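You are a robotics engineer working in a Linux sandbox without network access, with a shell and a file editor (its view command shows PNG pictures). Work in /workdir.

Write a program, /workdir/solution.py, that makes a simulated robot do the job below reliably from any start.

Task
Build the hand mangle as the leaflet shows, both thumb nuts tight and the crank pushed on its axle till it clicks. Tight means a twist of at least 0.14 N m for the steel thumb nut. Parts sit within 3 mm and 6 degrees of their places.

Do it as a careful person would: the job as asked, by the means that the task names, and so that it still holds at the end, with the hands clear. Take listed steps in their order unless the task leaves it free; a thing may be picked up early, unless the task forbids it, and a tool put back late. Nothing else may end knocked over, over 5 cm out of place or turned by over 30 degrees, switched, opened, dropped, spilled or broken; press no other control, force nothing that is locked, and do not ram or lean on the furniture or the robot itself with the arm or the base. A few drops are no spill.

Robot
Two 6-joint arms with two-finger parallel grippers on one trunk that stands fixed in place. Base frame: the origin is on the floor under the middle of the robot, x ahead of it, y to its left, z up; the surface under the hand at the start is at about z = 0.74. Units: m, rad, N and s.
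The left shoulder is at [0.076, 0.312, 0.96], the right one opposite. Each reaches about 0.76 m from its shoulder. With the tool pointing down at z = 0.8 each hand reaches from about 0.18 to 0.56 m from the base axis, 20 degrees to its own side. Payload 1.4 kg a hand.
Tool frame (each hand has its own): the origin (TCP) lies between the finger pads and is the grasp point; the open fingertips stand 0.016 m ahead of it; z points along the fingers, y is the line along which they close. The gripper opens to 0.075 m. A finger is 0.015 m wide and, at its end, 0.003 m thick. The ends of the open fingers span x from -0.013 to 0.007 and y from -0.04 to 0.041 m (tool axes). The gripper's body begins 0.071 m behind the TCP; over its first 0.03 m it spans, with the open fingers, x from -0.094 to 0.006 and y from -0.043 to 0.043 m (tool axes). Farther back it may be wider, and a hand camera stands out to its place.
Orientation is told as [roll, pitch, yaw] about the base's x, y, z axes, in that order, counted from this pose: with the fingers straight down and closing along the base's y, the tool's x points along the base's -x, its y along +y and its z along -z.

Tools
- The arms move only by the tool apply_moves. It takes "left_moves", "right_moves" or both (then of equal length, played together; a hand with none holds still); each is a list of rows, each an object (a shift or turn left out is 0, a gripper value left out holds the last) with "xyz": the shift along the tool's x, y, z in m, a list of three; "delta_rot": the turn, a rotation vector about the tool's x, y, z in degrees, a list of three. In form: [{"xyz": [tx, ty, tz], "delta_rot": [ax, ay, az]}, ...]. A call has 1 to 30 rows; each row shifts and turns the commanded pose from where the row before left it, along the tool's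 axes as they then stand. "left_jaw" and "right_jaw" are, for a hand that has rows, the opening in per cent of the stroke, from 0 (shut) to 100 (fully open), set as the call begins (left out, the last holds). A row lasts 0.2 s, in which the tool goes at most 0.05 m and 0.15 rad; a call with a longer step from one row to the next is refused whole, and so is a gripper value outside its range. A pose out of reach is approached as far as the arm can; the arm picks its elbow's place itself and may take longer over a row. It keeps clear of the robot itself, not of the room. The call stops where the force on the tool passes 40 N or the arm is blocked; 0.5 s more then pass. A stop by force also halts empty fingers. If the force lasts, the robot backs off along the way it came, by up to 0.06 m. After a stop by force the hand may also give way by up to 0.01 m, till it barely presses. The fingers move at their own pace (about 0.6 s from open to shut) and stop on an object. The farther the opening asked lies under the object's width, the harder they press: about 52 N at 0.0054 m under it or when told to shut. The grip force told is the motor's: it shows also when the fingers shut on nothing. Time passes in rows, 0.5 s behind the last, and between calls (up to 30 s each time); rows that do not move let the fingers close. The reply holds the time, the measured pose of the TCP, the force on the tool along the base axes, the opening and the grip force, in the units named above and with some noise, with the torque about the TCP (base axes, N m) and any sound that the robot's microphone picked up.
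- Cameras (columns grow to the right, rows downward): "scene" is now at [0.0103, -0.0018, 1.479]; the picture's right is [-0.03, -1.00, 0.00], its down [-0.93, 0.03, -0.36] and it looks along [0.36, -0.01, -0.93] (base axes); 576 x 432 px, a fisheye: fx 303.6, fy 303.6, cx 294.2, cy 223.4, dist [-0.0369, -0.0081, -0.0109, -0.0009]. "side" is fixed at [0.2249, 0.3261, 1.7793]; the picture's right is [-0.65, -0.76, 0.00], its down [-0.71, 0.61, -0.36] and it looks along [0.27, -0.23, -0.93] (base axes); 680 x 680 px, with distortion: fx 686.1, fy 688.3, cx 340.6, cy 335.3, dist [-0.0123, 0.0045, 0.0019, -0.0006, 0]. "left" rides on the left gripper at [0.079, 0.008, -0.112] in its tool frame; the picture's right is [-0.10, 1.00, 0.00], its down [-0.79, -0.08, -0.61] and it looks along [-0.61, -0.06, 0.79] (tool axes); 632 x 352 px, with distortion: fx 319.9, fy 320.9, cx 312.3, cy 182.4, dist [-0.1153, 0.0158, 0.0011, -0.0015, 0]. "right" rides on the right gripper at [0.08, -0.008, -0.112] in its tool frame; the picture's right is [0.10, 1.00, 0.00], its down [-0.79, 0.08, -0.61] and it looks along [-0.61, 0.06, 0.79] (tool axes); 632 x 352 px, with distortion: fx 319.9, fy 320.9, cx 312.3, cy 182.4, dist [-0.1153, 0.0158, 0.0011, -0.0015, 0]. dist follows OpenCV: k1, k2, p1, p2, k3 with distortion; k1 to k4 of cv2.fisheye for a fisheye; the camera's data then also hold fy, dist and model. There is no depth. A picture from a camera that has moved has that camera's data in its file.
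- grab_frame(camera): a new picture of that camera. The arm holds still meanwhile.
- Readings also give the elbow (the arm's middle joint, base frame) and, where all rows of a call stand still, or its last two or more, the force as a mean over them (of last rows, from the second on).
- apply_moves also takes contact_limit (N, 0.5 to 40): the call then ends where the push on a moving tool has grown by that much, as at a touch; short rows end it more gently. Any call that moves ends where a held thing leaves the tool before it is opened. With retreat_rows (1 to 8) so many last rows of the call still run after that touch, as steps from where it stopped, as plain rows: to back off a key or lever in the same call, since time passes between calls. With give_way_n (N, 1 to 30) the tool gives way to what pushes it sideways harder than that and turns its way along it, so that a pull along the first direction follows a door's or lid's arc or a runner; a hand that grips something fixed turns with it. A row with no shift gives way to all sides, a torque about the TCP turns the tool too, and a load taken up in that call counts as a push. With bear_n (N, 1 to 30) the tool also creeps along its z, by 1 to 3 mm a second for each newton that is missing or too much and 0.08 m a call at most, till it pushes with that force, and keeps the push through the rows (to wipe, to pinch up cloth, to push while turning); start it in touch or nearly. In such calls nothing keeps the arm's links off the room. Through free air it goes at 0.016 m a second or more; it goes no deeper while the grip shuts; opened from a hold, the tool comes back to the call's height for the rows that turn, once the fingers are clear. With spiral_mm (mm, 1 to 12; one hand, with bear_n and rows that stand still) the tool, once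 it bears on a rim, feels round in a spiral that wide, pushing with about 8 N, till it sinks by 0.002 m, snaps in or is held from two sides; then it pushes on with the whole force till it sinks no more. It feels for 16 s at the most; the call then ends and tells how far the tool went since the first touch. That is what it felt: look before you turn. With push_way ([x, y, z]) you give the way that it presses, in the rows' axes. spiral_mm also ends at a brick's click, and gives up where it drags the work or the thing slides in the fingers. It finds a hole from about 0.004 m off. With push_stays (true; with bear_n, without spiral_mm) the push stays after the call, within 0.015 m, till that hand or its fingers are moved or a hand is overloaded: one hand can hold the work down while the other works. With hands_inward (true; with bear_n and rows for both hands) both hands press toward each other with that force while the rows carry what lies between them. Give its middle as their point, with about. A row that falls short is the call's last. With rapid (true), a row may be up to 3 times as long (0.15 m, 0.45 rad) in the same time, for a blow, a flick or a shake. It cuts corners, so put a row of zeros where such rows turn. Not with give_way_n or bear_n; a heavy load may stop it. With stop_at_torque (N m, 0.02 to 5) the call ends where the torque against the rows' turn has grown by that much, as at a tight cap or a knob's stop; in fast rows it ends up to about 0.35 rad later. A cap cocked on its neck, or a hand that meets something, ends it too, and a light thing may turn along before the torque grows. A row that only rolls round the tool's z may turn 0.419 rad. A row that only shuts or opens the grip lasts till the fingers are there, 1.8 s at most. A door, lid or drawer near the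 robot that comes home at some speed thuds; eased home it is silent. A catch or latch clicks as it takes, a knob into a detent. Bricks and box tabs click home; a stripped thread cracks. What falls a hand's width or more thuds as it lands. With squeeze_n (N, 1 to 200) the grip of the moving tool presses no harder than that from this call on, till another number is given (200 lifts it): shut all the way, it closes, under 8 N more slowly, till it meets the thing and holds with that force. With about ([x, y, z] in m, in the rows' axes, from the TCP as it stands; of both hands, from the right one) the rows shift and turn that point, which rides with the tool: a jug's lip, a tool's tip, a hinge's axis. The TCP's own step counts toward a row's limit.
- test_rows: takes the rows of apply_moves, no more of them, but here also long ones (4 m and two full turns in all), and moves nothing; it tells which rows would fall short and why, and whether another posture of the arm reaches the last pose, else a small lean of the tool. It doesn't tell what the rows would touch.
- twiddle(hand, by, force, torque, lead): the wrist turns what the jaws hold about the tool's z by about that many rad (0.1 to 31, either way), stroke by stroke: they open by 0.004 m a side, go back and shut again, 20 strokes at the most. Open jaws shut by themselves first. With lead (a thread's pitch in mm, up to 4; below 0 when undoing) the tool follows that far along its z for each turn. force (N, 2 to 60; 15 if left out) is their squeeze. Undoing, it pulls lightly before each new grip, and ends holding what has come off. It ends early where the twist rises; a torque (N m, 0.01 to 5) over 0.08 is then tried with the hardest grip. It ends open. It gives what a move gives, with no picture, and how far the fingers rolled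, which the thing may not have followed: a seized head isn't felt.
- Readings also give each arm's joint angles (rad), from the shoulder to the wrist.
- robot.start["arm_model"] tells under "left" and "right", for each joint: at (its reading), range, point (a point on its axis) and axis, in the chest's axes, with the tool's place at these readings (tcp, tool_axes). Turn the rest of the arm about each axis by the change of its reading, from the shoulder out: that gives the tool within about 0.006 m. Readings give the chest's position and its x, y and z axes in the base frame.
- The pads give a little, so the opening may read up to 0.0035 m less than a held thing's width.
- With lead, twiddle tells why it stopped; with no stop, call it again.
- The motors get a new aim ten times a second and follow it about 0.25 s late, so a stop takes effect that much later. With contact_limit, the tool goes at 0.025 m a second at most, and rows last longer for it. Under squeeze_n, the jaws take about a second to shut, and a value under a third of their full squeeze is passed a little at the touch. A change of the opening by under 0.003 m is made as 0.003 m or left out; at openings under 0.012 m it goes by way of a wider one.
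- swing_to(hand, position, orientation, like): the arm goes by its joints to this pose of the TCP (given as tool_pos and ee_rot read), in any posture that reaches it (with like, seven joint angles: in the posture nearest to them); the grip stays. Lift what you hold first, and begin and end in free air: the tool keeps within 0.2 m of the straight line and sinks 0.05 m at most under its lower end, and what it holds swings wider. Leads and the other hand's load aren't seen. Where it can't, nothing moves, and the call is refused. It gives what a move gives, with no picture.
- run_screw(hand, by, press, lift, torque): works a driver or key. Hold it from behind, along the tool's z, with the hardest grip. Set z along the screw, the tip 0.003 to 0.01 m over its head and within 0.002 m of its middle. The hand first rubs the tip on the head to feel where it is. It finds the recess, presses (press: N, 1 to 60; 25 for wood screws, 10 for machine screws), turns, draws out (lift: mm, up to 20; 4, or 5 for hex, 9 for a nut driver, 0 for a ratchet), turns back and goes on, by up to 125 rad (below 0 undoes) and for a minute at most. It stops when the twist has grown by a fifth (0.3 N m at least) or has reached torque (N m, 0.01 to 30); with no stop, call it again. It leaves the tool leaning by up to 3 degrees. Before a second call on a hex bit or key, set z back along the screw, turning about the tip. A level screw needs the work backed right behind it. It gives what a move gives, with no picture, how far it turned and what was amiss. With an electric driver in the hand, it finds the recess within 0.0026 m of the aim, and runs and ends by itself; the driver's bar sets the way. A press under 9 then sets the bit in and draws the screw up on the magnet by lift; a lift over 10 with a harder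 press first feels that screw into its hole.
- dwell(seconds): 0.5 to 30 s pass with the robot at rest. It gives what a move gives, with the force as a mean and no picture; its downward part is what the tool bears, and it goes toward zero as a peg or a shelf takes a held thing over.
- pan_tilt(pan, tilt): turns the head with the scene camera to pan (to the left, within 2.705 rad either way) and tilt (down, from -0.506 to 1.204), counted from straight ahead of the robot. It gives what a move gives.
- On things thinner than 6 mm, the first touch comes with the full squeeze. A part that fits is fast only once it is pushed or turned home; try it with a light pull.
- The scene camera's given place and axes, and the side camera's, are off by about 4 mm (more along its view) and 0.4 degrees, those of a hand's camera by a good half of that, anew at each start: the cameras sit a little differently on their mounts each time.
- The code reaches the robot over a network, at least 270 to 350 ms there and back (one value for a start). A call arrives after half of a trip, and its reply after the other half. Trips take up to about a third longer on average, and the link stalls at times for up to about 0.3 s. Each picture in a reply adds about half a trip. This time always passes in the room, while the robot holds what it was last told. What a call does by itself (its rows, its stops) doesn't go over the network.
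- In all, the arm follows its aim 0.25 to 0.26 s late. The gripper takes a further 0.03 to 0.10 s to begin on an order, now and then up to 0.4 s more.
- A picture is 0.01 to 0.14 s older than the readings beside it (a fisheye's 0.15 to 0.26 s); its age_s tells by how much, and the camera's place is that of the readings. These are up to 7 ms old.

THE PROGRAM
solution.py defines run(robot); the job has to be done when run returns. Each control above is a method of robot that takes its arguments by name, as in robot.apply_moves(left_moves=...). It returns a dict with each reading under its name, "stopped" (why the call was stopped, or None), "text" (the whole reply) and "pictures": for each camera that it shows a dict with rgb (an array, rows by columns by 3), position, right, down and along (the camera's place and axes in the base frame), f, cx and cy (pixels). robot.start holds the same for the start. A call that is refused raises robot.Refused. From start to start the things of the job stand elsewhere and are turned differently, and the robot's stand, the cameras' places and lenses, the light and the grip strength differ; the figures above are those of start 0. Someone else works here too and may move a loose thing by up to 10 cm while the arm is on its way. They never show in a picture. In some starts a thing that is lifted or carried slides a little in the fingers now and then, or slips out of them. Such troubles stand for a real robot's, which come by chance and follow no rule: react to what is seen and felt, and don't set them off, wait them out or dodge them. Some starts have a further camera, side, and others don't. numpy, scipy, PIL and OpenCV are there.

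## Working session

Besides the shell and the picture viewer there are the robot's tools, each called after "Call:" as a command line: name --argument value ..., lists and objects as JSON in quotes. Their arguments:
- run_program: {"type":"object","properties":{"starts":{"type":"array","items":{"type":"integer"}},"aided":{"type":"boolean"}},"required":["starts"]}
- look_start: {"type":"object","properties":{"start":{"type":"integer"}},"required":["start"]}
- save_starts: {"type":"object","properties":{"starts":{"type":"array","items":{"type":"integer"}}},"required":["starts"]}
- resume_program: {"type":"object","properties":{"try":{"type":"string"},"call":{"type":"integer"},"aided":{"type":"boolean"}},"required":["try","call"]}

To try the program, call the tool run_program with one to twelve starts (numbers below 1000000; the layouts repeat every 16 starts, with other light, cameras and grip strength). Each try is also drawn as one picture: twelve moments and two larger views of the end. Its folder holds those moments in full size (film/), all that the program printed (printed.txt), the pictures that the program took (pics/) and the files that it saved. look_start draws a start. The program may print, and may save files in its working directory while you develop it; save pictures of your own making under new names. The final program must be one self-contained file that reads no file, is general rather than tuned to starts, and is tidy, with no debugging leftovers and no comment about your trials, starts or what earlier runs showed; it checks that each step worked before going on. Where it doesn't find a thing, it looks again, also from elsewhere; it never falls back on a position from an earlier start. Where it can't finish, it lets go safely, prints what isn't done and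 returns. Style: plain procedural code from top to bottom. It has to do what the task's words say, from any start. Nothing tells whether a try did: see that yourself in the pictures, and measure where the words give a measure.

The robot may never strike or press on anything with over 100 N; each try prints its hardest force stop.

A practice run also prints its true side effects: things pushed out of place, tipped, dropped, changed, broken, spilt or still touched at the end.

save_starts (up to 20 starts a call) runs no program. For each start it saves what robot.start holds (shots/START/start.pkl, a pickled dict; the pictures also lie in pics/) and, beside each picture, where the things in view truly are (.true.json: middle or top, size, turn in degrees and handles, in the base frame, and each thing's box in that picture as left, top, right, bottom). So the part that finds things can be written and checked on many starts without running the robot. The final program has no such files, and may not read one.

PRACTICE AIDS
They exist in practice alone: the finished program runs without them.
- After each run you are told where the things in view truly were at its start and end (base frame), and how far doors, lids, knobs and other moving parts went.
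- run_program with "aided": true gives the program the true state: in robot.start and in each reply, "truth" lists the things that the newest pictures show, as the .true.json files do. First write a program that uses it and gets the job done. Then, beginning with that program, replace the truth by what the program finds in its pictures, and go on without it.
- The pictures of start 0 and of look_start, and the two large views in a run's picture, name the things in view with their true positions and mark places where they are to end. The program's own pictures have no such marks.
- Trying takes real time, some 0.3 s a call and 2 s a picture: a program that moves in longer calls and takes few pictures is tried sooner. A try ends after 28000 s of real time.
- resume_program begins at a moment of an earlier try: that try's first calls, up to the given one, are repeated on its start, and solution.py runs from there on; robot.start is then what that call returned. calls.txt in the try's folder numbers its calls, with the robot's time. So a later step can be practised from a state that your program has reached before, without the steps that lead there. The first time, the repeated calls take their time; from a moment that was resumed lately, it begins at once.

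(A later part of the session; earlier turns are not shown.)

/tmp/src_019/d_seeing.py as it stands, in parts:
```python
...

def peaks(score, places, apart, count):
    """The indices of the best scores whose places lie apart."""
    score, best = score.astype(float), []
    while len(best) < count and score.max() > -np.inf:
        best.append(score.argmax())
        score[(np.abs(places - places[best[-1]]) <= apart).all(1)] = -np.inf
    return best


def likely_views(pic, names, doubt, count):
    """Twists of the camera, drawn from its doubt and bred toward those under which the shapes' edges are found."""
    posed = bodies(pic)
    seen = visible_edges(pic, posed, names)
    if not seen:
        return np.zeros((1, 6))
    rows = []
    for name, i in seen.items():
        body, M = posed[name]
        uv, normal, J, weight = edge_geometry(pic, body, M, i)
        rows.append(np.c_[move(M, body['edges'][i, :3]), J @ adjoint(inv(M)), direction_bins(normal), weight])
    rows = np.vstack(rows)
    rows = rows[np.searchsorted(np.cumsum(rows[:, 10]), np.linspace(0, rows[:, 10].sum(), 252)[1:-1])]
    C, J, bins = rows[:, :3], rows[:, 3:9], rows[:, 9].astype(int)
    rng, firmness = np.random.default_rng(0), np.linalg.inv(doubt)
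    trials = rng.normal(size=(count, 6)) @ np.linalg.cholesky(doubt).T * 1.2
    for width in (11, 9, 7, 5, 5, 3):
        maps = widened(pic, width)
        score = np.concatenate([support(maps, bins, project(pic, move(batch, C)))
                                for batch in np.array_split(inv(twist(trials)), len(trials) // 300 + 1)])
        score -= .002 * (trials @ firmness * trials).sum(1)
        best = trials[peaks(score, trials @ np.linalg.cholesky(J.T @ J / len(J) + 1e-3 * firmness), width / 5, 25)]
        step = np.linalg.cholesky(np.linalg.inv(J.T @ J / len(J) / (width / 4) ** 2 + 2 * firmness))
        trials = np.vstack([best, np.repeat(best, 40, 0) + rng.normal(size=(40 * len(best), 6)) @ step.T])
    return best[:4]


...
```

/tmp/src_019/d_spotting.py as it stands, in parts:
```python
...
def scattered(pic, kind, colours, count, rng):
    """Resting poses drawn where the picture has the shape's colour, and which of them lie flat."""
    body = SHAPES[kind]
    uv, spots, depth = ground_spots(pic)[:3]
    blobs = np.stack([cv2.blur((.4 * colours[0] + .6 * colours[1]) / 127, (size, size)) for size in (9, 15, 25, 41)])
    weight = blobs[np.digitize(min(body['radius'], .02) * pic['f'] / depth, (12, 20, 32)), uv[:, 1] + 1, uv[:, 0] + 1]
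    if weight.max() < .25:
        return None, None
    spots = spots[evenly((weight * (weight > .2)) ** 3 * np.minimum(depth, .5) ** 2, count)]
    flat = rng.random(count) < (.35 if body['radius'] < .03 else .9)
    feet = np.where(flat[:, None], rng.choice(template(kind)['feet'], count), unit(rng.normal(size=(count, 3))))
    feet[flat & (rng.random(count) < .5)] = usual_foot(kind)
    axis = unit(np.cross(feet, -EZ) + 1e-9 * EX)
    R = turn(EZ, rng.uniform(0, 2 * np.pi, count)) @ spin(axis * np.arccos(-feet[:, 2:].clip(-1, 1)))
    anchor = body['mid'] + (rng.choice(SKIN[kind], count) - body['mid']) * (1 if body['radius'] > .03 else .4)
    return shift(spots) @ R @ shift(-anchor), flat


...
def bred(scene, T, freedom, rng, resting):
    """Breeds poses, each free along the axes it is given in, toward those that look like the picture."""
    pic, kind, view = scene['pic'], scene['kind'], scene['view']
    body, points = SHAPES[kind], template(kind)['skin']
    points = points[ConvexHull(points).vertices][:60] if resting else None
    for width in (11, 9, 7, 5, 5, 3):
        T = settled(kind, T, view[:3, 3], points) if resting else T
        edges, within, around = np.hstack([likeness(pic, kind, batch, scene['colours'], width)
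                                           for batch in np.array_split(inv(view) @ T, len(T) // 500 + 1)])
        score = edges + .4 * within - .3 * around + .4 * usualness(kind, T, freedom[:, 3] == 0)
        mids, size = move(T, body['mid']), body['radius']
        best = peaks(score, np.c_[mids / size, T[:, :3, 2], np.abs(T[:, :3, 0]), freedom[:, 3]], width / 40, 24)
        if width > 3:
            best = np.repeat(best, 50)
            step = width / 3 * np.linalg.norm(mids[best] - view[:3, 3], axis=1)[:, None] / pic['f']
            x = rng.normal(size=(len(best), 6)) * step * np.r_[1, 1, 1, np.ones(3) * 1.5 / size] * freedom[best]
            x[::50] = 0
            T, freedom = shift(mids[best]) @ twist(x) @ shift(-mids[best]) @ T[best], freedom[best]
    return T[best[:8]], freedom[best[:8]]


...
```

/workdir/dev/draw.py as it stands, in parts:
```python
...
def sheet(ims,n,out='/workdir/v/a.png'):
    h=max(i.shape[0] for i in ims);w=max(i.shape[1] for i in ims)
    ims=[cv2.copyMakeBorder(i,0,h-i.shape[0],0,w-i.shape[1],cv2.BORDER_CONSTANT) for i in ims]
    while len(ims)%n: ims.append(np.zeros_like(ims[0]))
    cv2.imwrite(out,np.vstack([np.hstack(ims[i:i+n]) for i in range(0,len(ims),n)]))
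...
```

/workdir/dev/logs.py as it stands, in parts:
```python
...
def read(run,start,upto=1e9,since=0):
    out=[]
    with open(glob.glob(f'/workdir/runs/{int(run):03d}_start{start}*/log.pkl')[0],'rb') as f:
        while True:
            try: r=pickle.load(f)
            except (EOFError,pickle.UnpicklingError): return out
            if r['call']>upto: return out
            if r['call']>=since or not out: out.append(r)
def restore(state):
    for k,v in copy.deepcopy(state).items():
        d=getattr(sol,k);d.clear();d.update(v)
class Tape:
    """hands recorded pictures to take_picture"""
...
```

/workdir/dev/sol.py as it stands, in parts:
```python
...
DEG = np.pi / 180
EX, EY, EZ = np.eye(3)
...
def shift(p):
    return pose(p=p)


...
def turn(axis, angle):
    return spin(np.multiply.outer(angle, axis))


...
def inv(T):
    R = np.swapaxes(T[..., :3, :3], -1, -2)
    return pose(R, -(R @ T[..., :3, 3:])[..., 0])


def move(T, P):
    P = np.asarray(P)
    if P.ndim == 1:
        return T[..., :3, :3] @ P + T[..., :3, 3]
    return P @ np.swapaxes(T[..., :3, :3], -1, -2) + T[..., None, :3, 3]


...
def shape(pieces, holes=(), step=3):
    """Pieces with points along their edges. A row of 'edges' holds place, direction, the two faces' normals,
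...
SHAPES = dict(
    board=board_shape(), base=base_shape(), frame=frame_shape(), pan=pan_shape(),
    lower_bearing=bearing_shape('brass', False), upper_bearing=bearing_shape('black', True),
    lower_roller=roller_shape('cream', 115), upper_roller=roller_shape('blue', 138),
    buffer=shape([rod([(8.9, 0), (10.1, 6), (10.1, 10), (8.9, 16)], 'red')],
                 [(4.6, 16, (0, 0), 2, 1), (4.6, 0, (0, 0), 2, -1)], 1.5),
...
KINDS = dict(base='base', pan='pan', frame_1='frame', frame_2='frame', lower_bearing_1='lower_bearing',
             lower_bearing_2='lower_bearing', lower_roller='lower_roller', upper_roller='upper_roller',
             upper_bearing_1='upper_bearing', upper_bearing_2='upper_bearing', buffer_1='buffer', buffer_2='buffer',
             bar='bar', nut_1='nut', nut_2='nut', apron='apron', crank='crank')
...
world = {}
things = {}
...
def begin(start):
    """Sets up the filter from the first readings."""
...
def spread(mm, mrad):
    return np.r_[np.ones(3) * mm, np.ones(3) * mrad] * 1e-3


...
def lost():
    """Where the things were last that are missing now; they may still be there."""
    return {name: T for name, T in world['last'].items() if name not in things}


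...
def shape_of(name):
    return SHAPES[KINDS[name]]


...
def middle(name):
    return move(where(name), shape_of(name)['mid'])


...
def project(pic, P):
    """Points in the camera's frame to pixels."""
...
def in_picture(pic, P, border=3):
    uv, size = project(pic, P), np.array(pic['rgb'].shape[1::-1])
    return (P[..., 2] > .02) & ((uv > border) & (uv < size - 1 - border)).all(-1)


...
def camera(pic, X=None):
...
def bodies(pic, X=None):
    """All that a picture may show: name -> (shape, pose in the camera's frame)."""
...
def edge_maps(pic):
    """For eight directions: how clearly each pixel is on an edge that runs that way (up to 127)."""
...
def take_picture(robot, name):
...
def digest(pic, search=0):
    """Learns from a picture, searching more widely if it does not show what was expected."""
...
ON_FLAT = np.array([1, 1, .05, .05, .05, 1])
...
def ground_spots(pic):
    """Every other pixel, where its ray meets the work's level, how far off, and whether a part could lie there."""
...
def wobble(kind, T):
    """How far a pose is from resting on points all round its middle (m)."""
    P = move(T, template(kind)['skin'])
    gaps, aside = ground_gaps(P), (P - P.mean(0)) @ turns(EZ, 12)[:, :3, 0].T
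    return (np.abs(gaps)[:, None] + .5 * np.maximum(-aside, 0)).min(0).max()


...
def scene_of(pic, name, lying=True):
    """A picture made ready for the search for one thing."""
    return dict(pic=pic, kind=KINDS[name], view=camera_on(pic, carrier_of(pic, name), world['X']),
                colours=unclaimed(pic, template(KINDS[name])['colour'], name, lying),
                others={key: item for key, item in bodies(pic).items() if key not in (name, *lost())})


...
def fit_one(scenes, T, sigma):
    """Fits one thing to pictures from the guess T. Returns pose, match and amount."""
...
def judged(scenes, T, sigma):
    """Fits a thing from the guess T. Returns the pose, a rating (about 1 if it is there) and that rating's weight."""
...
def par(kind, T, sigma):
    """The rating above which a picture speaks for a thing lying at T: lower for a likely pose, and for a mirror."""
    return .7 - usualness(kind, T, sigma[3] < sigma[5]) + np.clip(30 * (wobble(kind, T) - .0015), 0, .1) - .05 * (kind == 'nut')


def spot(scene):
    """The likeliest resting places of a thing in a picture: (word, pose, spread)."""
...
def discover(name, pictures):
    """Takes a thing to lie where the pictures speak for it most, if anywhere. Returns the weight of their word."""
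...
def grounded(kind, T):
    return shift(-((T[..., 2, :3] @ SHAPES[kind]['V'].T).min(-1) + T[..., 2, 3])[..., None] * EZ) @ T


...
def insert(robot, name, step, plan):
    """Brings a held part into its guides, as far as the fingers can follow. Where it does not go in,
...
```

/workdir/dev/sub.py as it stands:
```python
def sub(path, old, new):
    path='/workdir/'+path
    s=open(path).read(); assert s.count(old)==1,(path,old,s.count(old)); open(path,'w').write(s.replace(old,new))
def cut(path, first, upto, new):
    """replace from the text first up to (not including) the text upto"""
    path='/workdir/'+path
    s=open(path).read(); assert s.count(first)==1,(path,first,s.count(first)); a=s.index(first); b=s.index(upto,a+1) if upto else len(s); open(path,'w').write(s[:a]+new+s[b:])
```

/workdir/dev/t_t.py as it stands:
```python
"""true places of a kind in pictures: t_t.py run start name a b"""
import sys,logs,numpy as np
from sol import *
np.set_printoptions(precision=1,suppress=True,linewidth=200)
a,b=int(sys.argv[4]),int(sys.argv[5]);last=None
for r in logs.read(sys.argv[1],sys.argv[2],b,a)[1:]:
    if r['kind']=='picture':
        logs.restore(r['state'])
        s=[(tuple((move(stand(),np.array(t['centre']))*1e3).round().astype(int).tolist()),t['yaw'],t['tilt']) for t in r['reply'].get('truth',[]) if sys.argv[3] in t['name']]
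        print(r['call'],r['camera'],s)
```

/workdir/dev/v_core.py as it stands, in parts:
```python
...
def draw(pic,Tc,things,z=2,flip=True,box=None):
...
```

```bash
cd /workdir/dev; cat t_n.py t_w.py | head -60; grep -E "^\[(19[0-9]|2[0-9][0-9]) " ../runs/019_start59/say.txt | cut -c1-150 | head -20; timeout 100 python3 t_t.py 19 59 "steel thumb nut" 199 240 2>&1 | head -30
```

```text
"""overlay sheet of logged pictures: t_n.py run start call[,call..] [zoom] [box] - belief as it was after the picture"""
import sys,numpy as np,sol,logs,draw,copy
calls=[int(c) for c in sys.argv[3].split(",")];L=logs.read(sys.argv[1],sys.argv[2],max(calls)+12,min(calls));z=float(sys.argv[4]) if len(sys.argv)>4 else 1
box=eval(sys.argv[5]) if len(sys.argv)>5 else None
P=[r for r in L if r['kind']=='picture'];ims=[]
for c in calls:
    r=[r for r in P if r['call']>=c][0];logs.restore(r['state']);sol.album.clear()
    pic=sol.look(logs.Tape(r),r['camera']) if r['camera']!='scene' else sol.digest(sol.take_picture(logs.Tape(r),'scene'))
    print(r['call'],round(pic['match'],2),{k:(round(float(m),2),round(a)) for k,(m,a) in pic['matches'].items()})
    ims.append(draw.label(draw.overlay(pic,z,box=box),str(r['call'])))
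draw.sheet(ims,max(1,min(len(ims),int(1300/ims[0].shape[1]))))
"""crops round a true board point in all hand pictures of a run up to a call: t_w.py run start x,y,z lastcall [half]"""
import sys,numpy as np,sol,logs,draw,cv2
from sol import *
p=np.array(eval(sys.argv[3]))*1e-3;h=int(sys.argv[5]) if len(sys.argv)>5 else 36
a,b=([0]+[int(c) for c in sys.argv[4].split('-')])[-2:]
ims=[];L=logs.read(sys.argv[1],sys.argv[2],b,a)
for r in L:
    if r['kind']=='picture' and r['camera']!='scene' and a<=r['call']<=b:
        logs.restore(r['state']);pic=take_picture(logs.Tape(r),r['camera']);digest(pic)
        C=move(inv(camera(pic)),p)
        if in_picture(pic,C,5):
            u,v=project(pic,C).round().astype(int);im=np.pad(pic['rgb'][...,::-1],((h,h),(h,h),(0,0)))[v:v+2*h,u:u+2*h]
            ims.append(draw.label(cv2.resize(im,(216,216),interpolation=cv2.INTER_CUBIC),f"{r['call']} d{np.linalg.norm(C):.2f}"))
draw.sheet(ims[:18],6)
[191 564s] find lower_bearing_2 False False None
[191 564s] STAGE nut_2 [-263.3 -293.4   -0.1] up [0.2 0.7 0.7] ('right', 6.3, array([-197. , -340.8,    4.2]), array([-0.7,  0. ,  0.7]), 15, 15)
[197 582s]  pick True o 23.4
[198 585s] STOPPED apply_moves stopped in row 13 (right hand): the held thing left the tool; the commanded pose is now the measured one
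[198 585s] Stopped in lay_down stopped in row 13 (right hand): the held thing left the tool; the commanded pose is now the measured one
[199 587s] freed
[297 911s] find nut_2 True [117.9 -89.7  -2.9] true [-135. -121.    8.] yaw 166.0 tilt 0 est-true [252.9  31.3 -10.9]
[297 911s] STAGE nut_2 [117.9 -89.7  -2.9] up [-0.  0.  1.] None
[297 911s] STAGE buffer_1 [-260.9  -95.7   -2.9] up [-0.  0.  1.] ('left', 6.4, array([-136.,  166.,    0.]), array([0., 0., 1.]), 1, 0)
202 right [((-192, -331, 8), 119.0, 45), ((-133, -123, 5), 166.0, 0)]
204 right [((-192, -331, 8), 119.0, 45), ((-133, -123, 5), 166.0, 0)]
206 right [((-192, -331, 8), 119.0, 45), ((-133, -123, 5), 166.0, 0)]
208 right [((-192, -331, 8), 119.0, 45), ((-133, -123, 5), 166.0, 0)]
210 right [((-192, -331, 8), 119.0, 45), ((-133, -123, 5), 166.0, 0)]
213 right [((-192, -331, 8), 119.0, 45), ((-133, -123, 5), 166.0, 0)]
215 right [((-192, -331, 8), 119.0, 45), ((-133, -123, 5), 166.0, 0)]
217 right [((-192, -331, 8), 119.0, 45), ((-133, -123, 5), 166.0, 0)]
219 right [((-192, -331, 8), 119.0, 45), ((-133, -123, 5), 166.0, 0)]
221 right [((-192, -331, 8), 119.0, 45), ((-133, -123, 5), 166.0, 0)]
223 right [((-192, -331, 8), 119.0, 45), ((-133, -123, 5), 166.0, 0)]
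225 right [((-192, -331, 8), 119.0, 45), ((-133, -123, 5), 166.0, 0)]
228 right [((-192, -331, 8), 119.0, 45), ((-133, -123, 5), 166.0, 0)]
230 right [((-192, -331, 8), 119.0, 45), ((-133, -123, 5), 166.0, 0)]
232 right [((-192, -331, 8), 119.0, 45), ((-133, -124, 5), 166.0, 0)]
234 right [((-192, -331, 8), 119.0, 45), ((-133, -124, 5), 166.0, 0)]
236 right [((-192, -331, 8), 119.0, 45), ((-133, -124, 5), 166.0, 0)]
239 right [((-192, -331, 8), 119.0, 45), ((-133, -124, 5), 166.0, 0)]
```

```bash
cd /workdir/dev; timeout 200 python3 t_w.py 19 59 -183,-315,8 199-300 45
```

```text
(no output)
```

View /workdir/v/a.png

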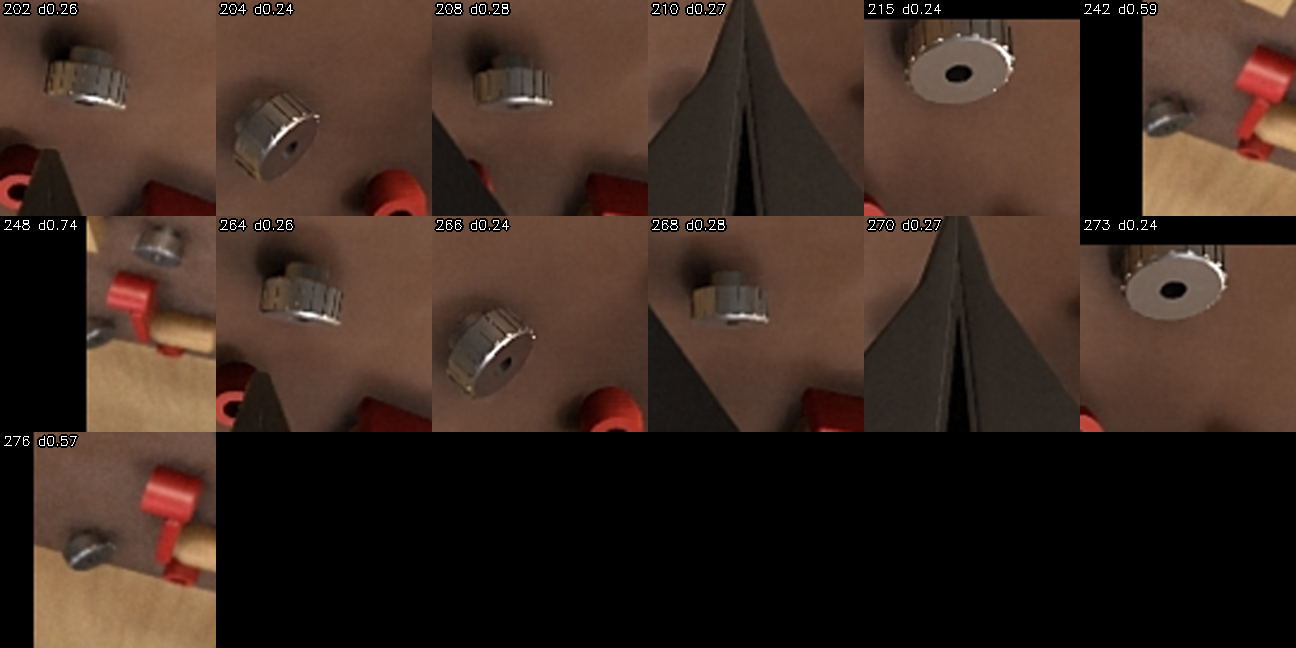

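```bash
cd /workdir/dev; cat > t_disc.py <<'E'
"""replay discover on logged pictures: t_disc.py run start name a b x,y,z"""
import sys,re,logs,sol
from sol import *
np.set_printoptions(precision=2,suppress=True,linewidth=200)
run,s,name,a,b=sys.argv[1:6];p=np.array(eval(sys.argv[6]))*1e-3
L=logs.read(run,s,int(b),int(a));begin(L[0]['reply']);pics=[]
for r in L:
    if r['kind']=='picture':
        logs.restore(r['state']);pic=digest(take_picture(logs.Tape(r),r['camera']));pics.append(pic)
        things.pop(name,None);v=discover(name,pics);mid=shape_of(name)['mid']
        near=[(round(float(w),2),round(float(np.linalg.norm(move(T,mid)-p)*1e3)),round(float(T[2,2]),1),round(float(wobble(KINDS[name],T)*1e3),1)) for w,T,sg in sorted(pic[name],key=lambda o:-o[0])[:4]]
        sc=scene_of(pic,name);C=move(inv(camera(pic)),p);u,w=project(pic,C).astype(int)
        tt=sc['colours'][0][max(w-8,0):w+8,max(u-8,0):u+8].mean()/127 if in_picture(pic,C) else -1
        print(r['call'],'vote %.2f'%v,name in things and (middle(name)*1e3).round(),'tint %.2f'%tt,near,flush=True)
E
timeout 300 python3 t_disc.py 19 59 nut_2 199 216 -183,-315,11; sed -n 1,12p ../runs/019_start59/say.txt | cut -c1-120 >/dev/null; python3 - <<'E'
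import sys;sys.path.insert(0,'/workdir/dev')
import logs
from sol import *
L=logs.read(19,59,203,199)
r=[r for r in L if r['kind']=='picture'][0];logs.restore(r['state'])
print({n:(move(T,SHAPES[KINDS[n]]['mid'])*1e3).round() for n,T in lost().items()},world['misses'])
E
```

```text
202 vote 0.00 False tint 0.29 [(0.18, 154, 0.1, 0.4), (0.17, 154, 0.1, 0.5), (0.13, 155, 0.0, 0.0), (0.12, 154, -0.0, 0.0)]
204 vote 0.11 [  88. -221.    8.] tint 0.03 [(0.1, 287, 1.0, 0.0), (0.1, 287, 1.0, 0.0), (0.09, 286, 1.0, 0.0), (0.07, 287, 1.0, 0.0)]
206 vote -0.00 False tint -1.00 [(0.02, 393, -0.9, 3.4), (0.02, 393, -0.9, 3.3), (-0.01, 388, -0.9, 3.7), (-0.01, 394, -0.9, 3.7)]
208 vote -0.02 False tint 0.26 [(0.19, 140, 0.0, 0.1), (0.13, 139, 0.2, 0.7), (0.11, 139, 0.2, 0.8), (0.11, 139, 0.2, 0.8)]
210 vote 0.07 [ 115. -208.   -2.] tint 0.10 [(0.09, 292, 1.0, 0.0), (0.06, 317, 1.0, 0.0), (0.05, 314, 1.0, 0.0), (0.04, 316, 1.0, 0.0)]
213 vote -0.07 False tint -1.00 []
215 vote -0.06 False tint 0.16 [(0.05, 395, -0.9, 3.4), (-0.0, 396, -1.0, 2.8), (-0.01, 392, -0.9, 3.8), (-0.01, 395, -0.9, 2.7)]
{'lower_bearing_2': array([-196.,   70.,    9.]), 'nut_2': array([-200., -346.,   10.])} []
```

```bash
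cd /workdir/dev; cat bench.sh; cat > /tmp/t2.py <<'E'
import sys;sys.path.insert(0,'/workdir/dev')
import logs,sol,draw
from sol import *
np.set_printoptions(precision=2,suppress=True,linewidth=200)
L=logs.read(19,59,209,199);begin(L[0]['reply']);ims=[];name='nut_2'
for r in L:
    if r['kind']=='picture' and r['call'] in(202,204,208):
        logs.restore(r['state']);pic=digest(take_picture(logs.Tape(r),r['camera']))
        sc=scene_of(pic,name)
        claimed=np.zeros(pic['rgb'].shape[:2],np.uint8)
        for n,(body,M) in bodies(pic).items():
            for c in body['pieces'][n=='board':] if n not in lost() else ():
                C=move(M,np.vstack([c['V'],c['faces'].mean(1)]))
                if C[:,2].min()>0: cv2.fillConvexPoly(claimed,cv2.convexHull(project(pic,C).clip(-4000,4000).astype(np.int32)),1)
        m=edge_maps(pic).astype(np.float32)*(1-cv2.dilate(claimed,np.ones((7,7))))*ground_spots(pic)[3]
        bl=np.stack([cv2.blur(x,(21,21)) for x in m]);busy=np.sqrt(bl[:4]*bl[4:]).mean(0)
        print(busy.max())
        ims+=[pic['rgb'][...,::-1],cv2.cvtColor(sc['colours'][0][1:-1,1:-1]*2,cv2.COLOR_GRAY2BGR),cv2.cvtColor(np.uint8((busy*15).clip(0,255)),cv2.COLOR_GRAY2BGR)]
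        rng=np.random.default_rng(0);best=[]
        T=grounded('nut',turn(EZ,np.arange(36)*10*DEG)@turn(EY,45*DEG));T=shift((np.array([-.183,-.315,0])-move(T,SHAPES['nut']['mid']))*[1,1,0])@T
        f=[judged([sc],t,spread(2,100)) for t in T];t,rt,w=max(f,key=lambda f:f[1]);print(rt,w,fit_one([sc],t,spread(1,20))[1:],par('nut',t,spread(2,100)*ON_FLAT))
draw.sheet([cv2.resize(i,None,fx=.68,fy=.68) for i in ims],3)
E
timeout 200 python3 /tmp/t2.py
```

```text
#!/bin/bash
cd /workdir/dev
timeout 400 python3 t_bench.py 17 $1 16 17 18 19 20 21 > /tmp/bo1.txt 2>&1 &
timeout 400 python3 t_bench.py 17 $1 22 24 26 27 29 30 > /tmp/bo2.txt 2>&1
wait; cat /tmp/bo1.txt /tmp/bo2.txt
30.102278
0.283250783554823 0.6730432172149348 (np.float64(0.17175825159600125), np.float64(27.03771404941615)) 0.5999999999999999
0.0
0.3411503869288282 0.7097199585799578 (np.float64(0.26321456436492685), np.float64(30.220396994284798)) 0.5999999999999999
27.591408
0.22929896644510006 0.6257203642517766 (np.float64(0.16319391588837717), np.float64(23.420513756163174)) 0.5999999999999999
```

View /workdir/v/a.png

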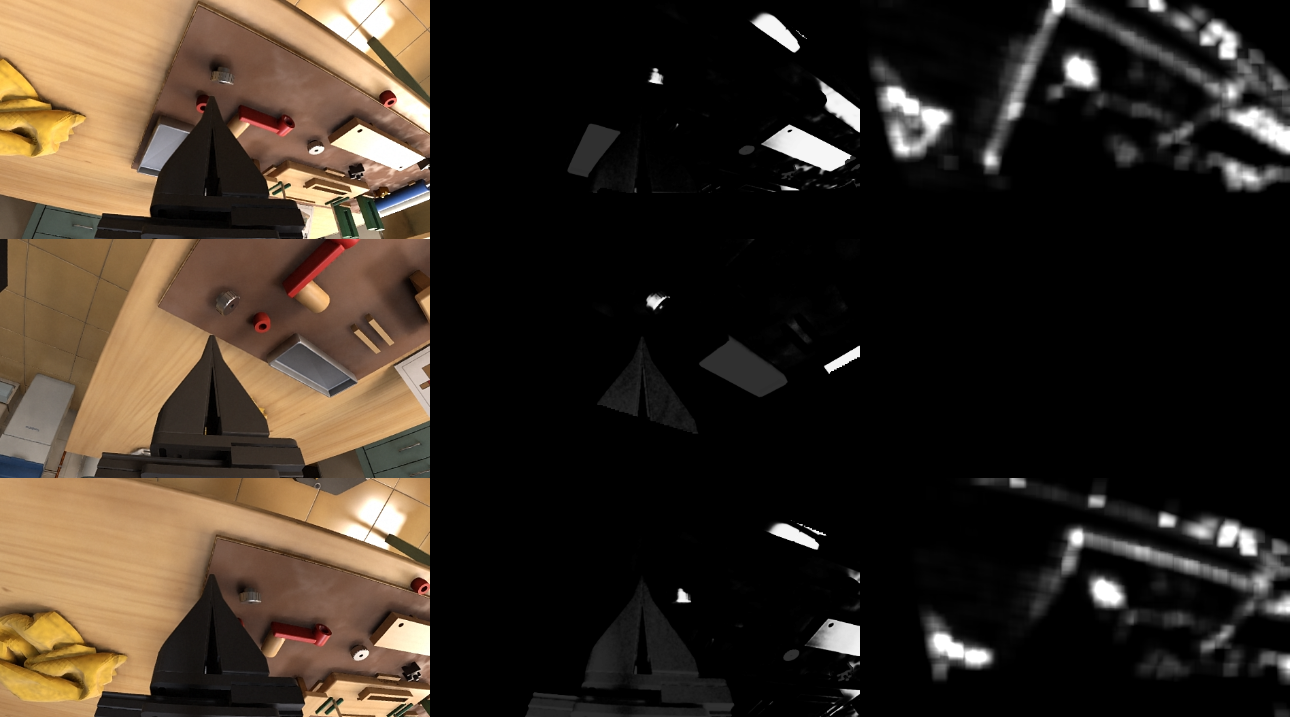

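```bash
cd /workdir/dev; sed -i 's/np.array(\[-.183,-.315,0\])/np.array([-.194,-.329,0])/' /tmp/t2.py; timeout 200 python3 /tmp/t2.py | sed 's/np.float64//g'; cat > /tmp/e5.py <<'E'
import sys;sys.path.insert(0,'/workdir/dev')
from sub import *
sub('src/d_spotting.py','''    blobs = np.stack([cv2.blur((.4 * colours[0] + .6 * colours[1]) / 127, (size, size)) for size in (9, 15, 25, 41)])
''','''    tinted, small = (.4 * colours[0] + .6 * colours[1]) / 127, body['radius'] < .03
    # a patch that is much larger than a small thing is something else, such as glare
    blobs = np.stack([cv2.blur(tinted - small * cv2.dilate(cv2.erode(tinted, np.ones((2 * size, 2 * size))), np.ones((3 * size, 3 * size))),
                               (size, size)) for size in (9, 15, 25, 41)])
''')
sub('src/d_spotting.py','''(.35 if body['radius'] < .03 else .9)''','''(.35 if small else .9)''')
sub('src/d_spotting.py','''(1 if body['radius'] > .03 else .4)''','''(.4 if small else 1)''')
E
python3 /tmp/e5.py; cd ..; ./mk dev/harness.py dev/x_second.py; cd dev; timeout 300 python3 t_disc.py 19 59 nut_2 199 216 -194,-329,11
```

```text
30.102278
0.8201332281471426 0.5158389935265905 ((0.6382084018148877), (15.865331763639269)) 0.5999999999999999
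0.0
1.0736219621497418 0.6694757215250494 ((0.8344302401174369), (26.866308109364287)) 0.5999999999999999
27.591408
0.955777845136663 0.5118187580066922 ((0.7144581332593444), (15.649035861666516)) 0.5999999999999999
3027 solution.py
202 vote 0.00 False tint 0.38 [(0.16, 152, -0.0, 0.0), (0.16, 131, 0.1, 0.5), (0.15, 130, 0.1, 0.4), (0.15, 152, 0.0, 0.0)]
204 vote 0.11 [  88. -221.    8.] tint 0.70 [(0.1, 302, 1.0, 0.0), (0.1, 302, 1.0, 0.0), (0.09, 301, 1.0, 0.0), (0.07, 302, 1.0, 0.0)]
206 vote 0.06 [ 114. -178.   -3.] tint -1.00 [(0.07, 343, 1.0, 0.0), (0.06, 398, 1.0, 0.0), (0.05, 395, 1.0, 0.0), (0.05, 398, 1.0, 0.0)]
208 vote 0.06 [ 114. -178.   -3.] tint 0.49 [(0.23, 135, 0.1, 0.4), (0.2, 135, 0.0, 0.0), (0.19, 135, 0.0, 0.0), (0.18, 136, 0.1, 0.3)]
210 vote 0.07 [ 115. -208.   -2.] tint 0.10 [(0.09, 307, 1.0, 0.0), (0.06, 332, 1.0, 0.0), (0.05, 329, 1.0, 0.0), (0.04, 332, 1.0, 0.0)]
213 vote 0.04 False tint -1.00 []
215 vote 0.05 False tint 0.52 [(0.07, 398, 1.0, 0.6), (0.05, 393, 0.9, 0.6), (0.05, 402, 0.9, 0.7), (0.05, 403, 1.0, 0.8)]
```

```bash
cd /workdir/dev; cat > /tmp/t3.py <<'E'
import sys;sys.path.insert(0,'/workdir/dev')
import logs,sol,draw
from sol import *
np.set_printoptions(precision=2,suppress=True,linewidth=200)
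L=logs.read(19,59,209,199);begin(L[0]['reply']);name='nut_2';p=np.array([-.194,-.329,.011]);mid=SHAPES['nut']['mid']
_l=sol.likeness
for r in L:
    if r['kind']=='picture' and r['call'] in(202,204,):
        logs.restore(r['state']);pic=digest(take_picture(logs.Tape(r),r['camera']));sc=scene_of(pic,name)
        T=grounded('nut',turn(EZ,np.arange(36)*10*DEG)@turn(EY,45*DEG));T=shift((p-move(T,mid))*[1,1,0])@T
        t=max([judged([sc],t,spread(2,100)) for t in T],key=lambda f:f[1])[0];print('true',move(t,mid)*1e3,t[:3,2],[np.round(np.ravel(_l(pic,'nut',(inv(sc['view'])@t)[None],sc['colours'],w)),2) for w in (11,7,3)])
        acc={}
        def lk(pic,kind,M,colours,width):
            o=_l(pic,kind,M,colours,width);acc.setdefault(width,[]).append((sc['view']@M,np.array(o)));return o
        sol.likeness=lk;spot(sc)
        for w,rows in acc.items():
            T=np.concatenate([a for a,b in rows]);e,wi,ar=np.hstack([b for a,b in rows]);s=e+.4*wi-.3*ar;d=np.linalg.norm(move(T,mid)-p,axis=1);n=d<.012;g=n&(T[:,:3,2]@t[:3,2]>.9)
            print(w,len(T),'near',n.sum(),'good',g.sum(),'best near %.2f'%s[n].max(initial=-9),'good %.2f'%s[g].max(initial=-9),'all %.2f'%s.max(),'24th %.2f'%np.sort(s)[-24])
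E
timeout 200 python3 /tmp/t3.py
```

```text
true [-194.35 -329.28    9.88] [0.7  0.15 0.69] [array([0.31, 0.36, 0.05]), array([0.32, 0.36, 0.05]), array([0.26, 0.36, 0.05])]
11 14000 near 275 good 16 best near 0.57 good 0.56 all 0.72 24th 0.61
9 1200 near 0 good 0 best near -9.00 good -9.00 all 0.80 24th 0.71
7 1200 near 0 good 0 best near -9.00 good -9.00 all 0.80 24th 0.76
5 2400 near 0 good 0 best near -9.00 good -9.00 all 0.83 24th 0.80
3 1200 near 0 good 0 best near -9.00 good -9.00 all 0.85 24th 0.79
true [-193.35 -329.67   10.96] [0.7  0.15 0.7 ] [array([0.34, 0.63, 0.01]), array([0.38, 0.63, 0.01]), array([0.42, 0.63, 0.01])]
11 14000 near 667 good 27 best near 0.60 good 0.60 all 0.81 24th 0.72
9 1200 near 0 good 0 best near -9.00 good -9.00 all 0.79 24th 0.71
7 1200 near 0 good 0 best near -9.00 good -9.00 all 0.77 24th 0.71
5 2400 near 0 good 0 best near -9.00 good -9.00 all 0.76 24th 0.72
3 1200 near 0 good 0 best near -9.00 good -9.00 all 0.73 24th 0.69
```

```bash
cd /workdir/dev; cat t_bench.py; cat > /tmp/e6.py <<'E'
import sys;sys.path.insert(0,'/workdir/dev')
from sub import *
cut('src/d_seeing.py','def peaks(','def likely_views','''def peaks(score, places, apart, count, crowding=0):
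    """The indices of the best scores whose places lie apart. Each one taken lowers by crowding
    the scores of those whose first three coordinates are within 1 of its own."""
    score, best = score.astype(float), []
    while len(best) < count and score.max() > -np.inf:
        best.append(score.argmax())
        away = np.abs(places - places[best[-1]])
        score[(away <= apart).all(1)] = -np.inf
        score -= crowding * (away[:, :3] < 1).all(1)
    return best


''')
sub('src/d_spotting.py','width / 40, 24)','width / 40, 24, .05 * resting)')
E
python3 /tmp/e6.py; cd ..; ./mk dev/harness.py dev/x_second.py; cd dev; timeout 300 python3 t_disc.py 19 59 nut_2 199 216 -194,-329,11
```

```text
"""survey detection bench on a run's logs: t_bench.py run kinds starts..."""
import sys,os,pickle;sys.path.insert(0,'/workdir/dev')
from t_f import *
import re
run,kinds=int(sys.argv[1]),sys.argv[2].split(',')
for s in map(int,sys.argv[3:]):
    f=f'/tmp/bench_{run}_{s}.pkl'
    if not os.path.exists(f):
        L=logs.read(run,s,45);last=[r['call'] for r in L if r['kind']=='picture' and r['camera']!='scene'][11]
        pics=pictures(run,s,0,last);state=dict(world=dict(world),things=dict(things),arms=dict(arms))
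        pickle.dump(([{k:v for k,v in p.items() if k not in('maps','shades','spots')} for p in pics],state),open(f,'wb'))
    pics,state=pickle.load(open(f,'rb'));logs.restore(state);truth,o=logs.layout(s);out=[];t0=time.time()
    for name in sorted(KINDS,key=lambda n:-shape_of(n)['radius']):
        kind=KINDS[name]
        if name in things: continue
        mine=[t for t in truth if t[0]==kind]
        if kind not in kinds and kinds!=['all']:
            k,p,yaw,tilt=mine[int(name[-1]=='2')]
            put(name,shift(p)@turn(EZ,np.radians(yaw+90*('bearing' in kind or kind in('pan','apron'))))@turn(EY,np.radians(tilt))@shift(-SHAPES[kind]['mid']),spread(1,1));continue
        v=discover(name,pics)
        if os.environ.get('FALSE') and name in things and not(name[-1]=='1'):
            put('crank' if 0 else name,own_pose(name),spread(1,1));keep=things[name];world['misses']+=[(kind,middle(name))]*20
            fv=discover(name,pics);world['misses'].clear();things[name]=keep;out.append('(false %.2f)'%fv)
        if name not in things: out.append(f'{name} NONE {v:.2f}');continue
        T=where(name);m=middle(name);d,yaw,tilt=min((np.linalg.norm(m-p),y,t) for kk,p,y,t in mine)
        mytilt=np.arccos(T[2,2].clip(-1,1))/DEG;dy=(np.arctan2(T[1,0],T[0,0])/DEG-yaw+90*('bearing' in kind or kind in('pan','apron'))+90)%180-90
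        bad=d>.003 or abs(mytilt-tilt)>10 and not(kind=='buffer' and abs(180-mytilt-tilt)<10) or kind not in('nut','buffer','crank') and tilt<5 and abs(dy)>6
        out.append(f"{name[:3]}{'*'*(tilt>5 and kind!='crank')} {v:.2f}"+(f" [d{d*1e3:.0f} t{mytilt:.0f}/{tilt:.0f} y{dy:.0f}]" if bad else ''))
    print(s,'%.0fs'%(time.time()-t0),', '.join(out),flush=True)
3030 solution.py
202 vote 0.03 False tint 0.38 [(0.16, 135, -0.0, 0.0), (0.16, 135, -0.0, 0.0), (0.16, 152, 0.0, 0.0), (0.15, 136, -0.0, 0.0)]
204 vote 0.36 [-193. -330.   11.] tint 0.70 [(0.25, 1, 0.7, 0.1), (0.17, 292, 1.0, 0.0), (0.11, 302, 1.0, 0.0), (0.1, 298, 1.0, 0.0)]
206 vote 0.36 [-193. -330.   11.] tint -1.00 [(0.07, 493, 1.0, 0.0), (0.04, 344, 1.0, 0.0), (0.03, 372, 1.0, 1.1), (0.03, 393, 1.0, 0.0)]
208 vote 0.60 [-193. -330.   11.] tint 0.49 [(0.22, 139, 0.0, 0.1), (0.22, 140, 0.0, 0.1), (0.19, 135, 0.0, 0.0), (0.18, 156, 0.0, 0.0)]
210 vote 0.60 [-193. -330.   11.] tint 0.10 [(0.13, 307, 1.0, 0.0), (0.12, 350, 1.0, 0.0), (0.09, 338, 1.0, 0.0), (0.08, 341, 1.0, 0.0)]
213 vote 0.60 [-193. -330.   11.] tint -1.00 []
215 vote 0.72 [-194. -329.   12.] tint 0.52 [(0.01, 423, 1.0, 0.0), (0.01, 447, -0.9, 3.0), (-0.02, 403, -0.9, 3.2), (-0.02, 535, -1.0, 0.0)]
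```

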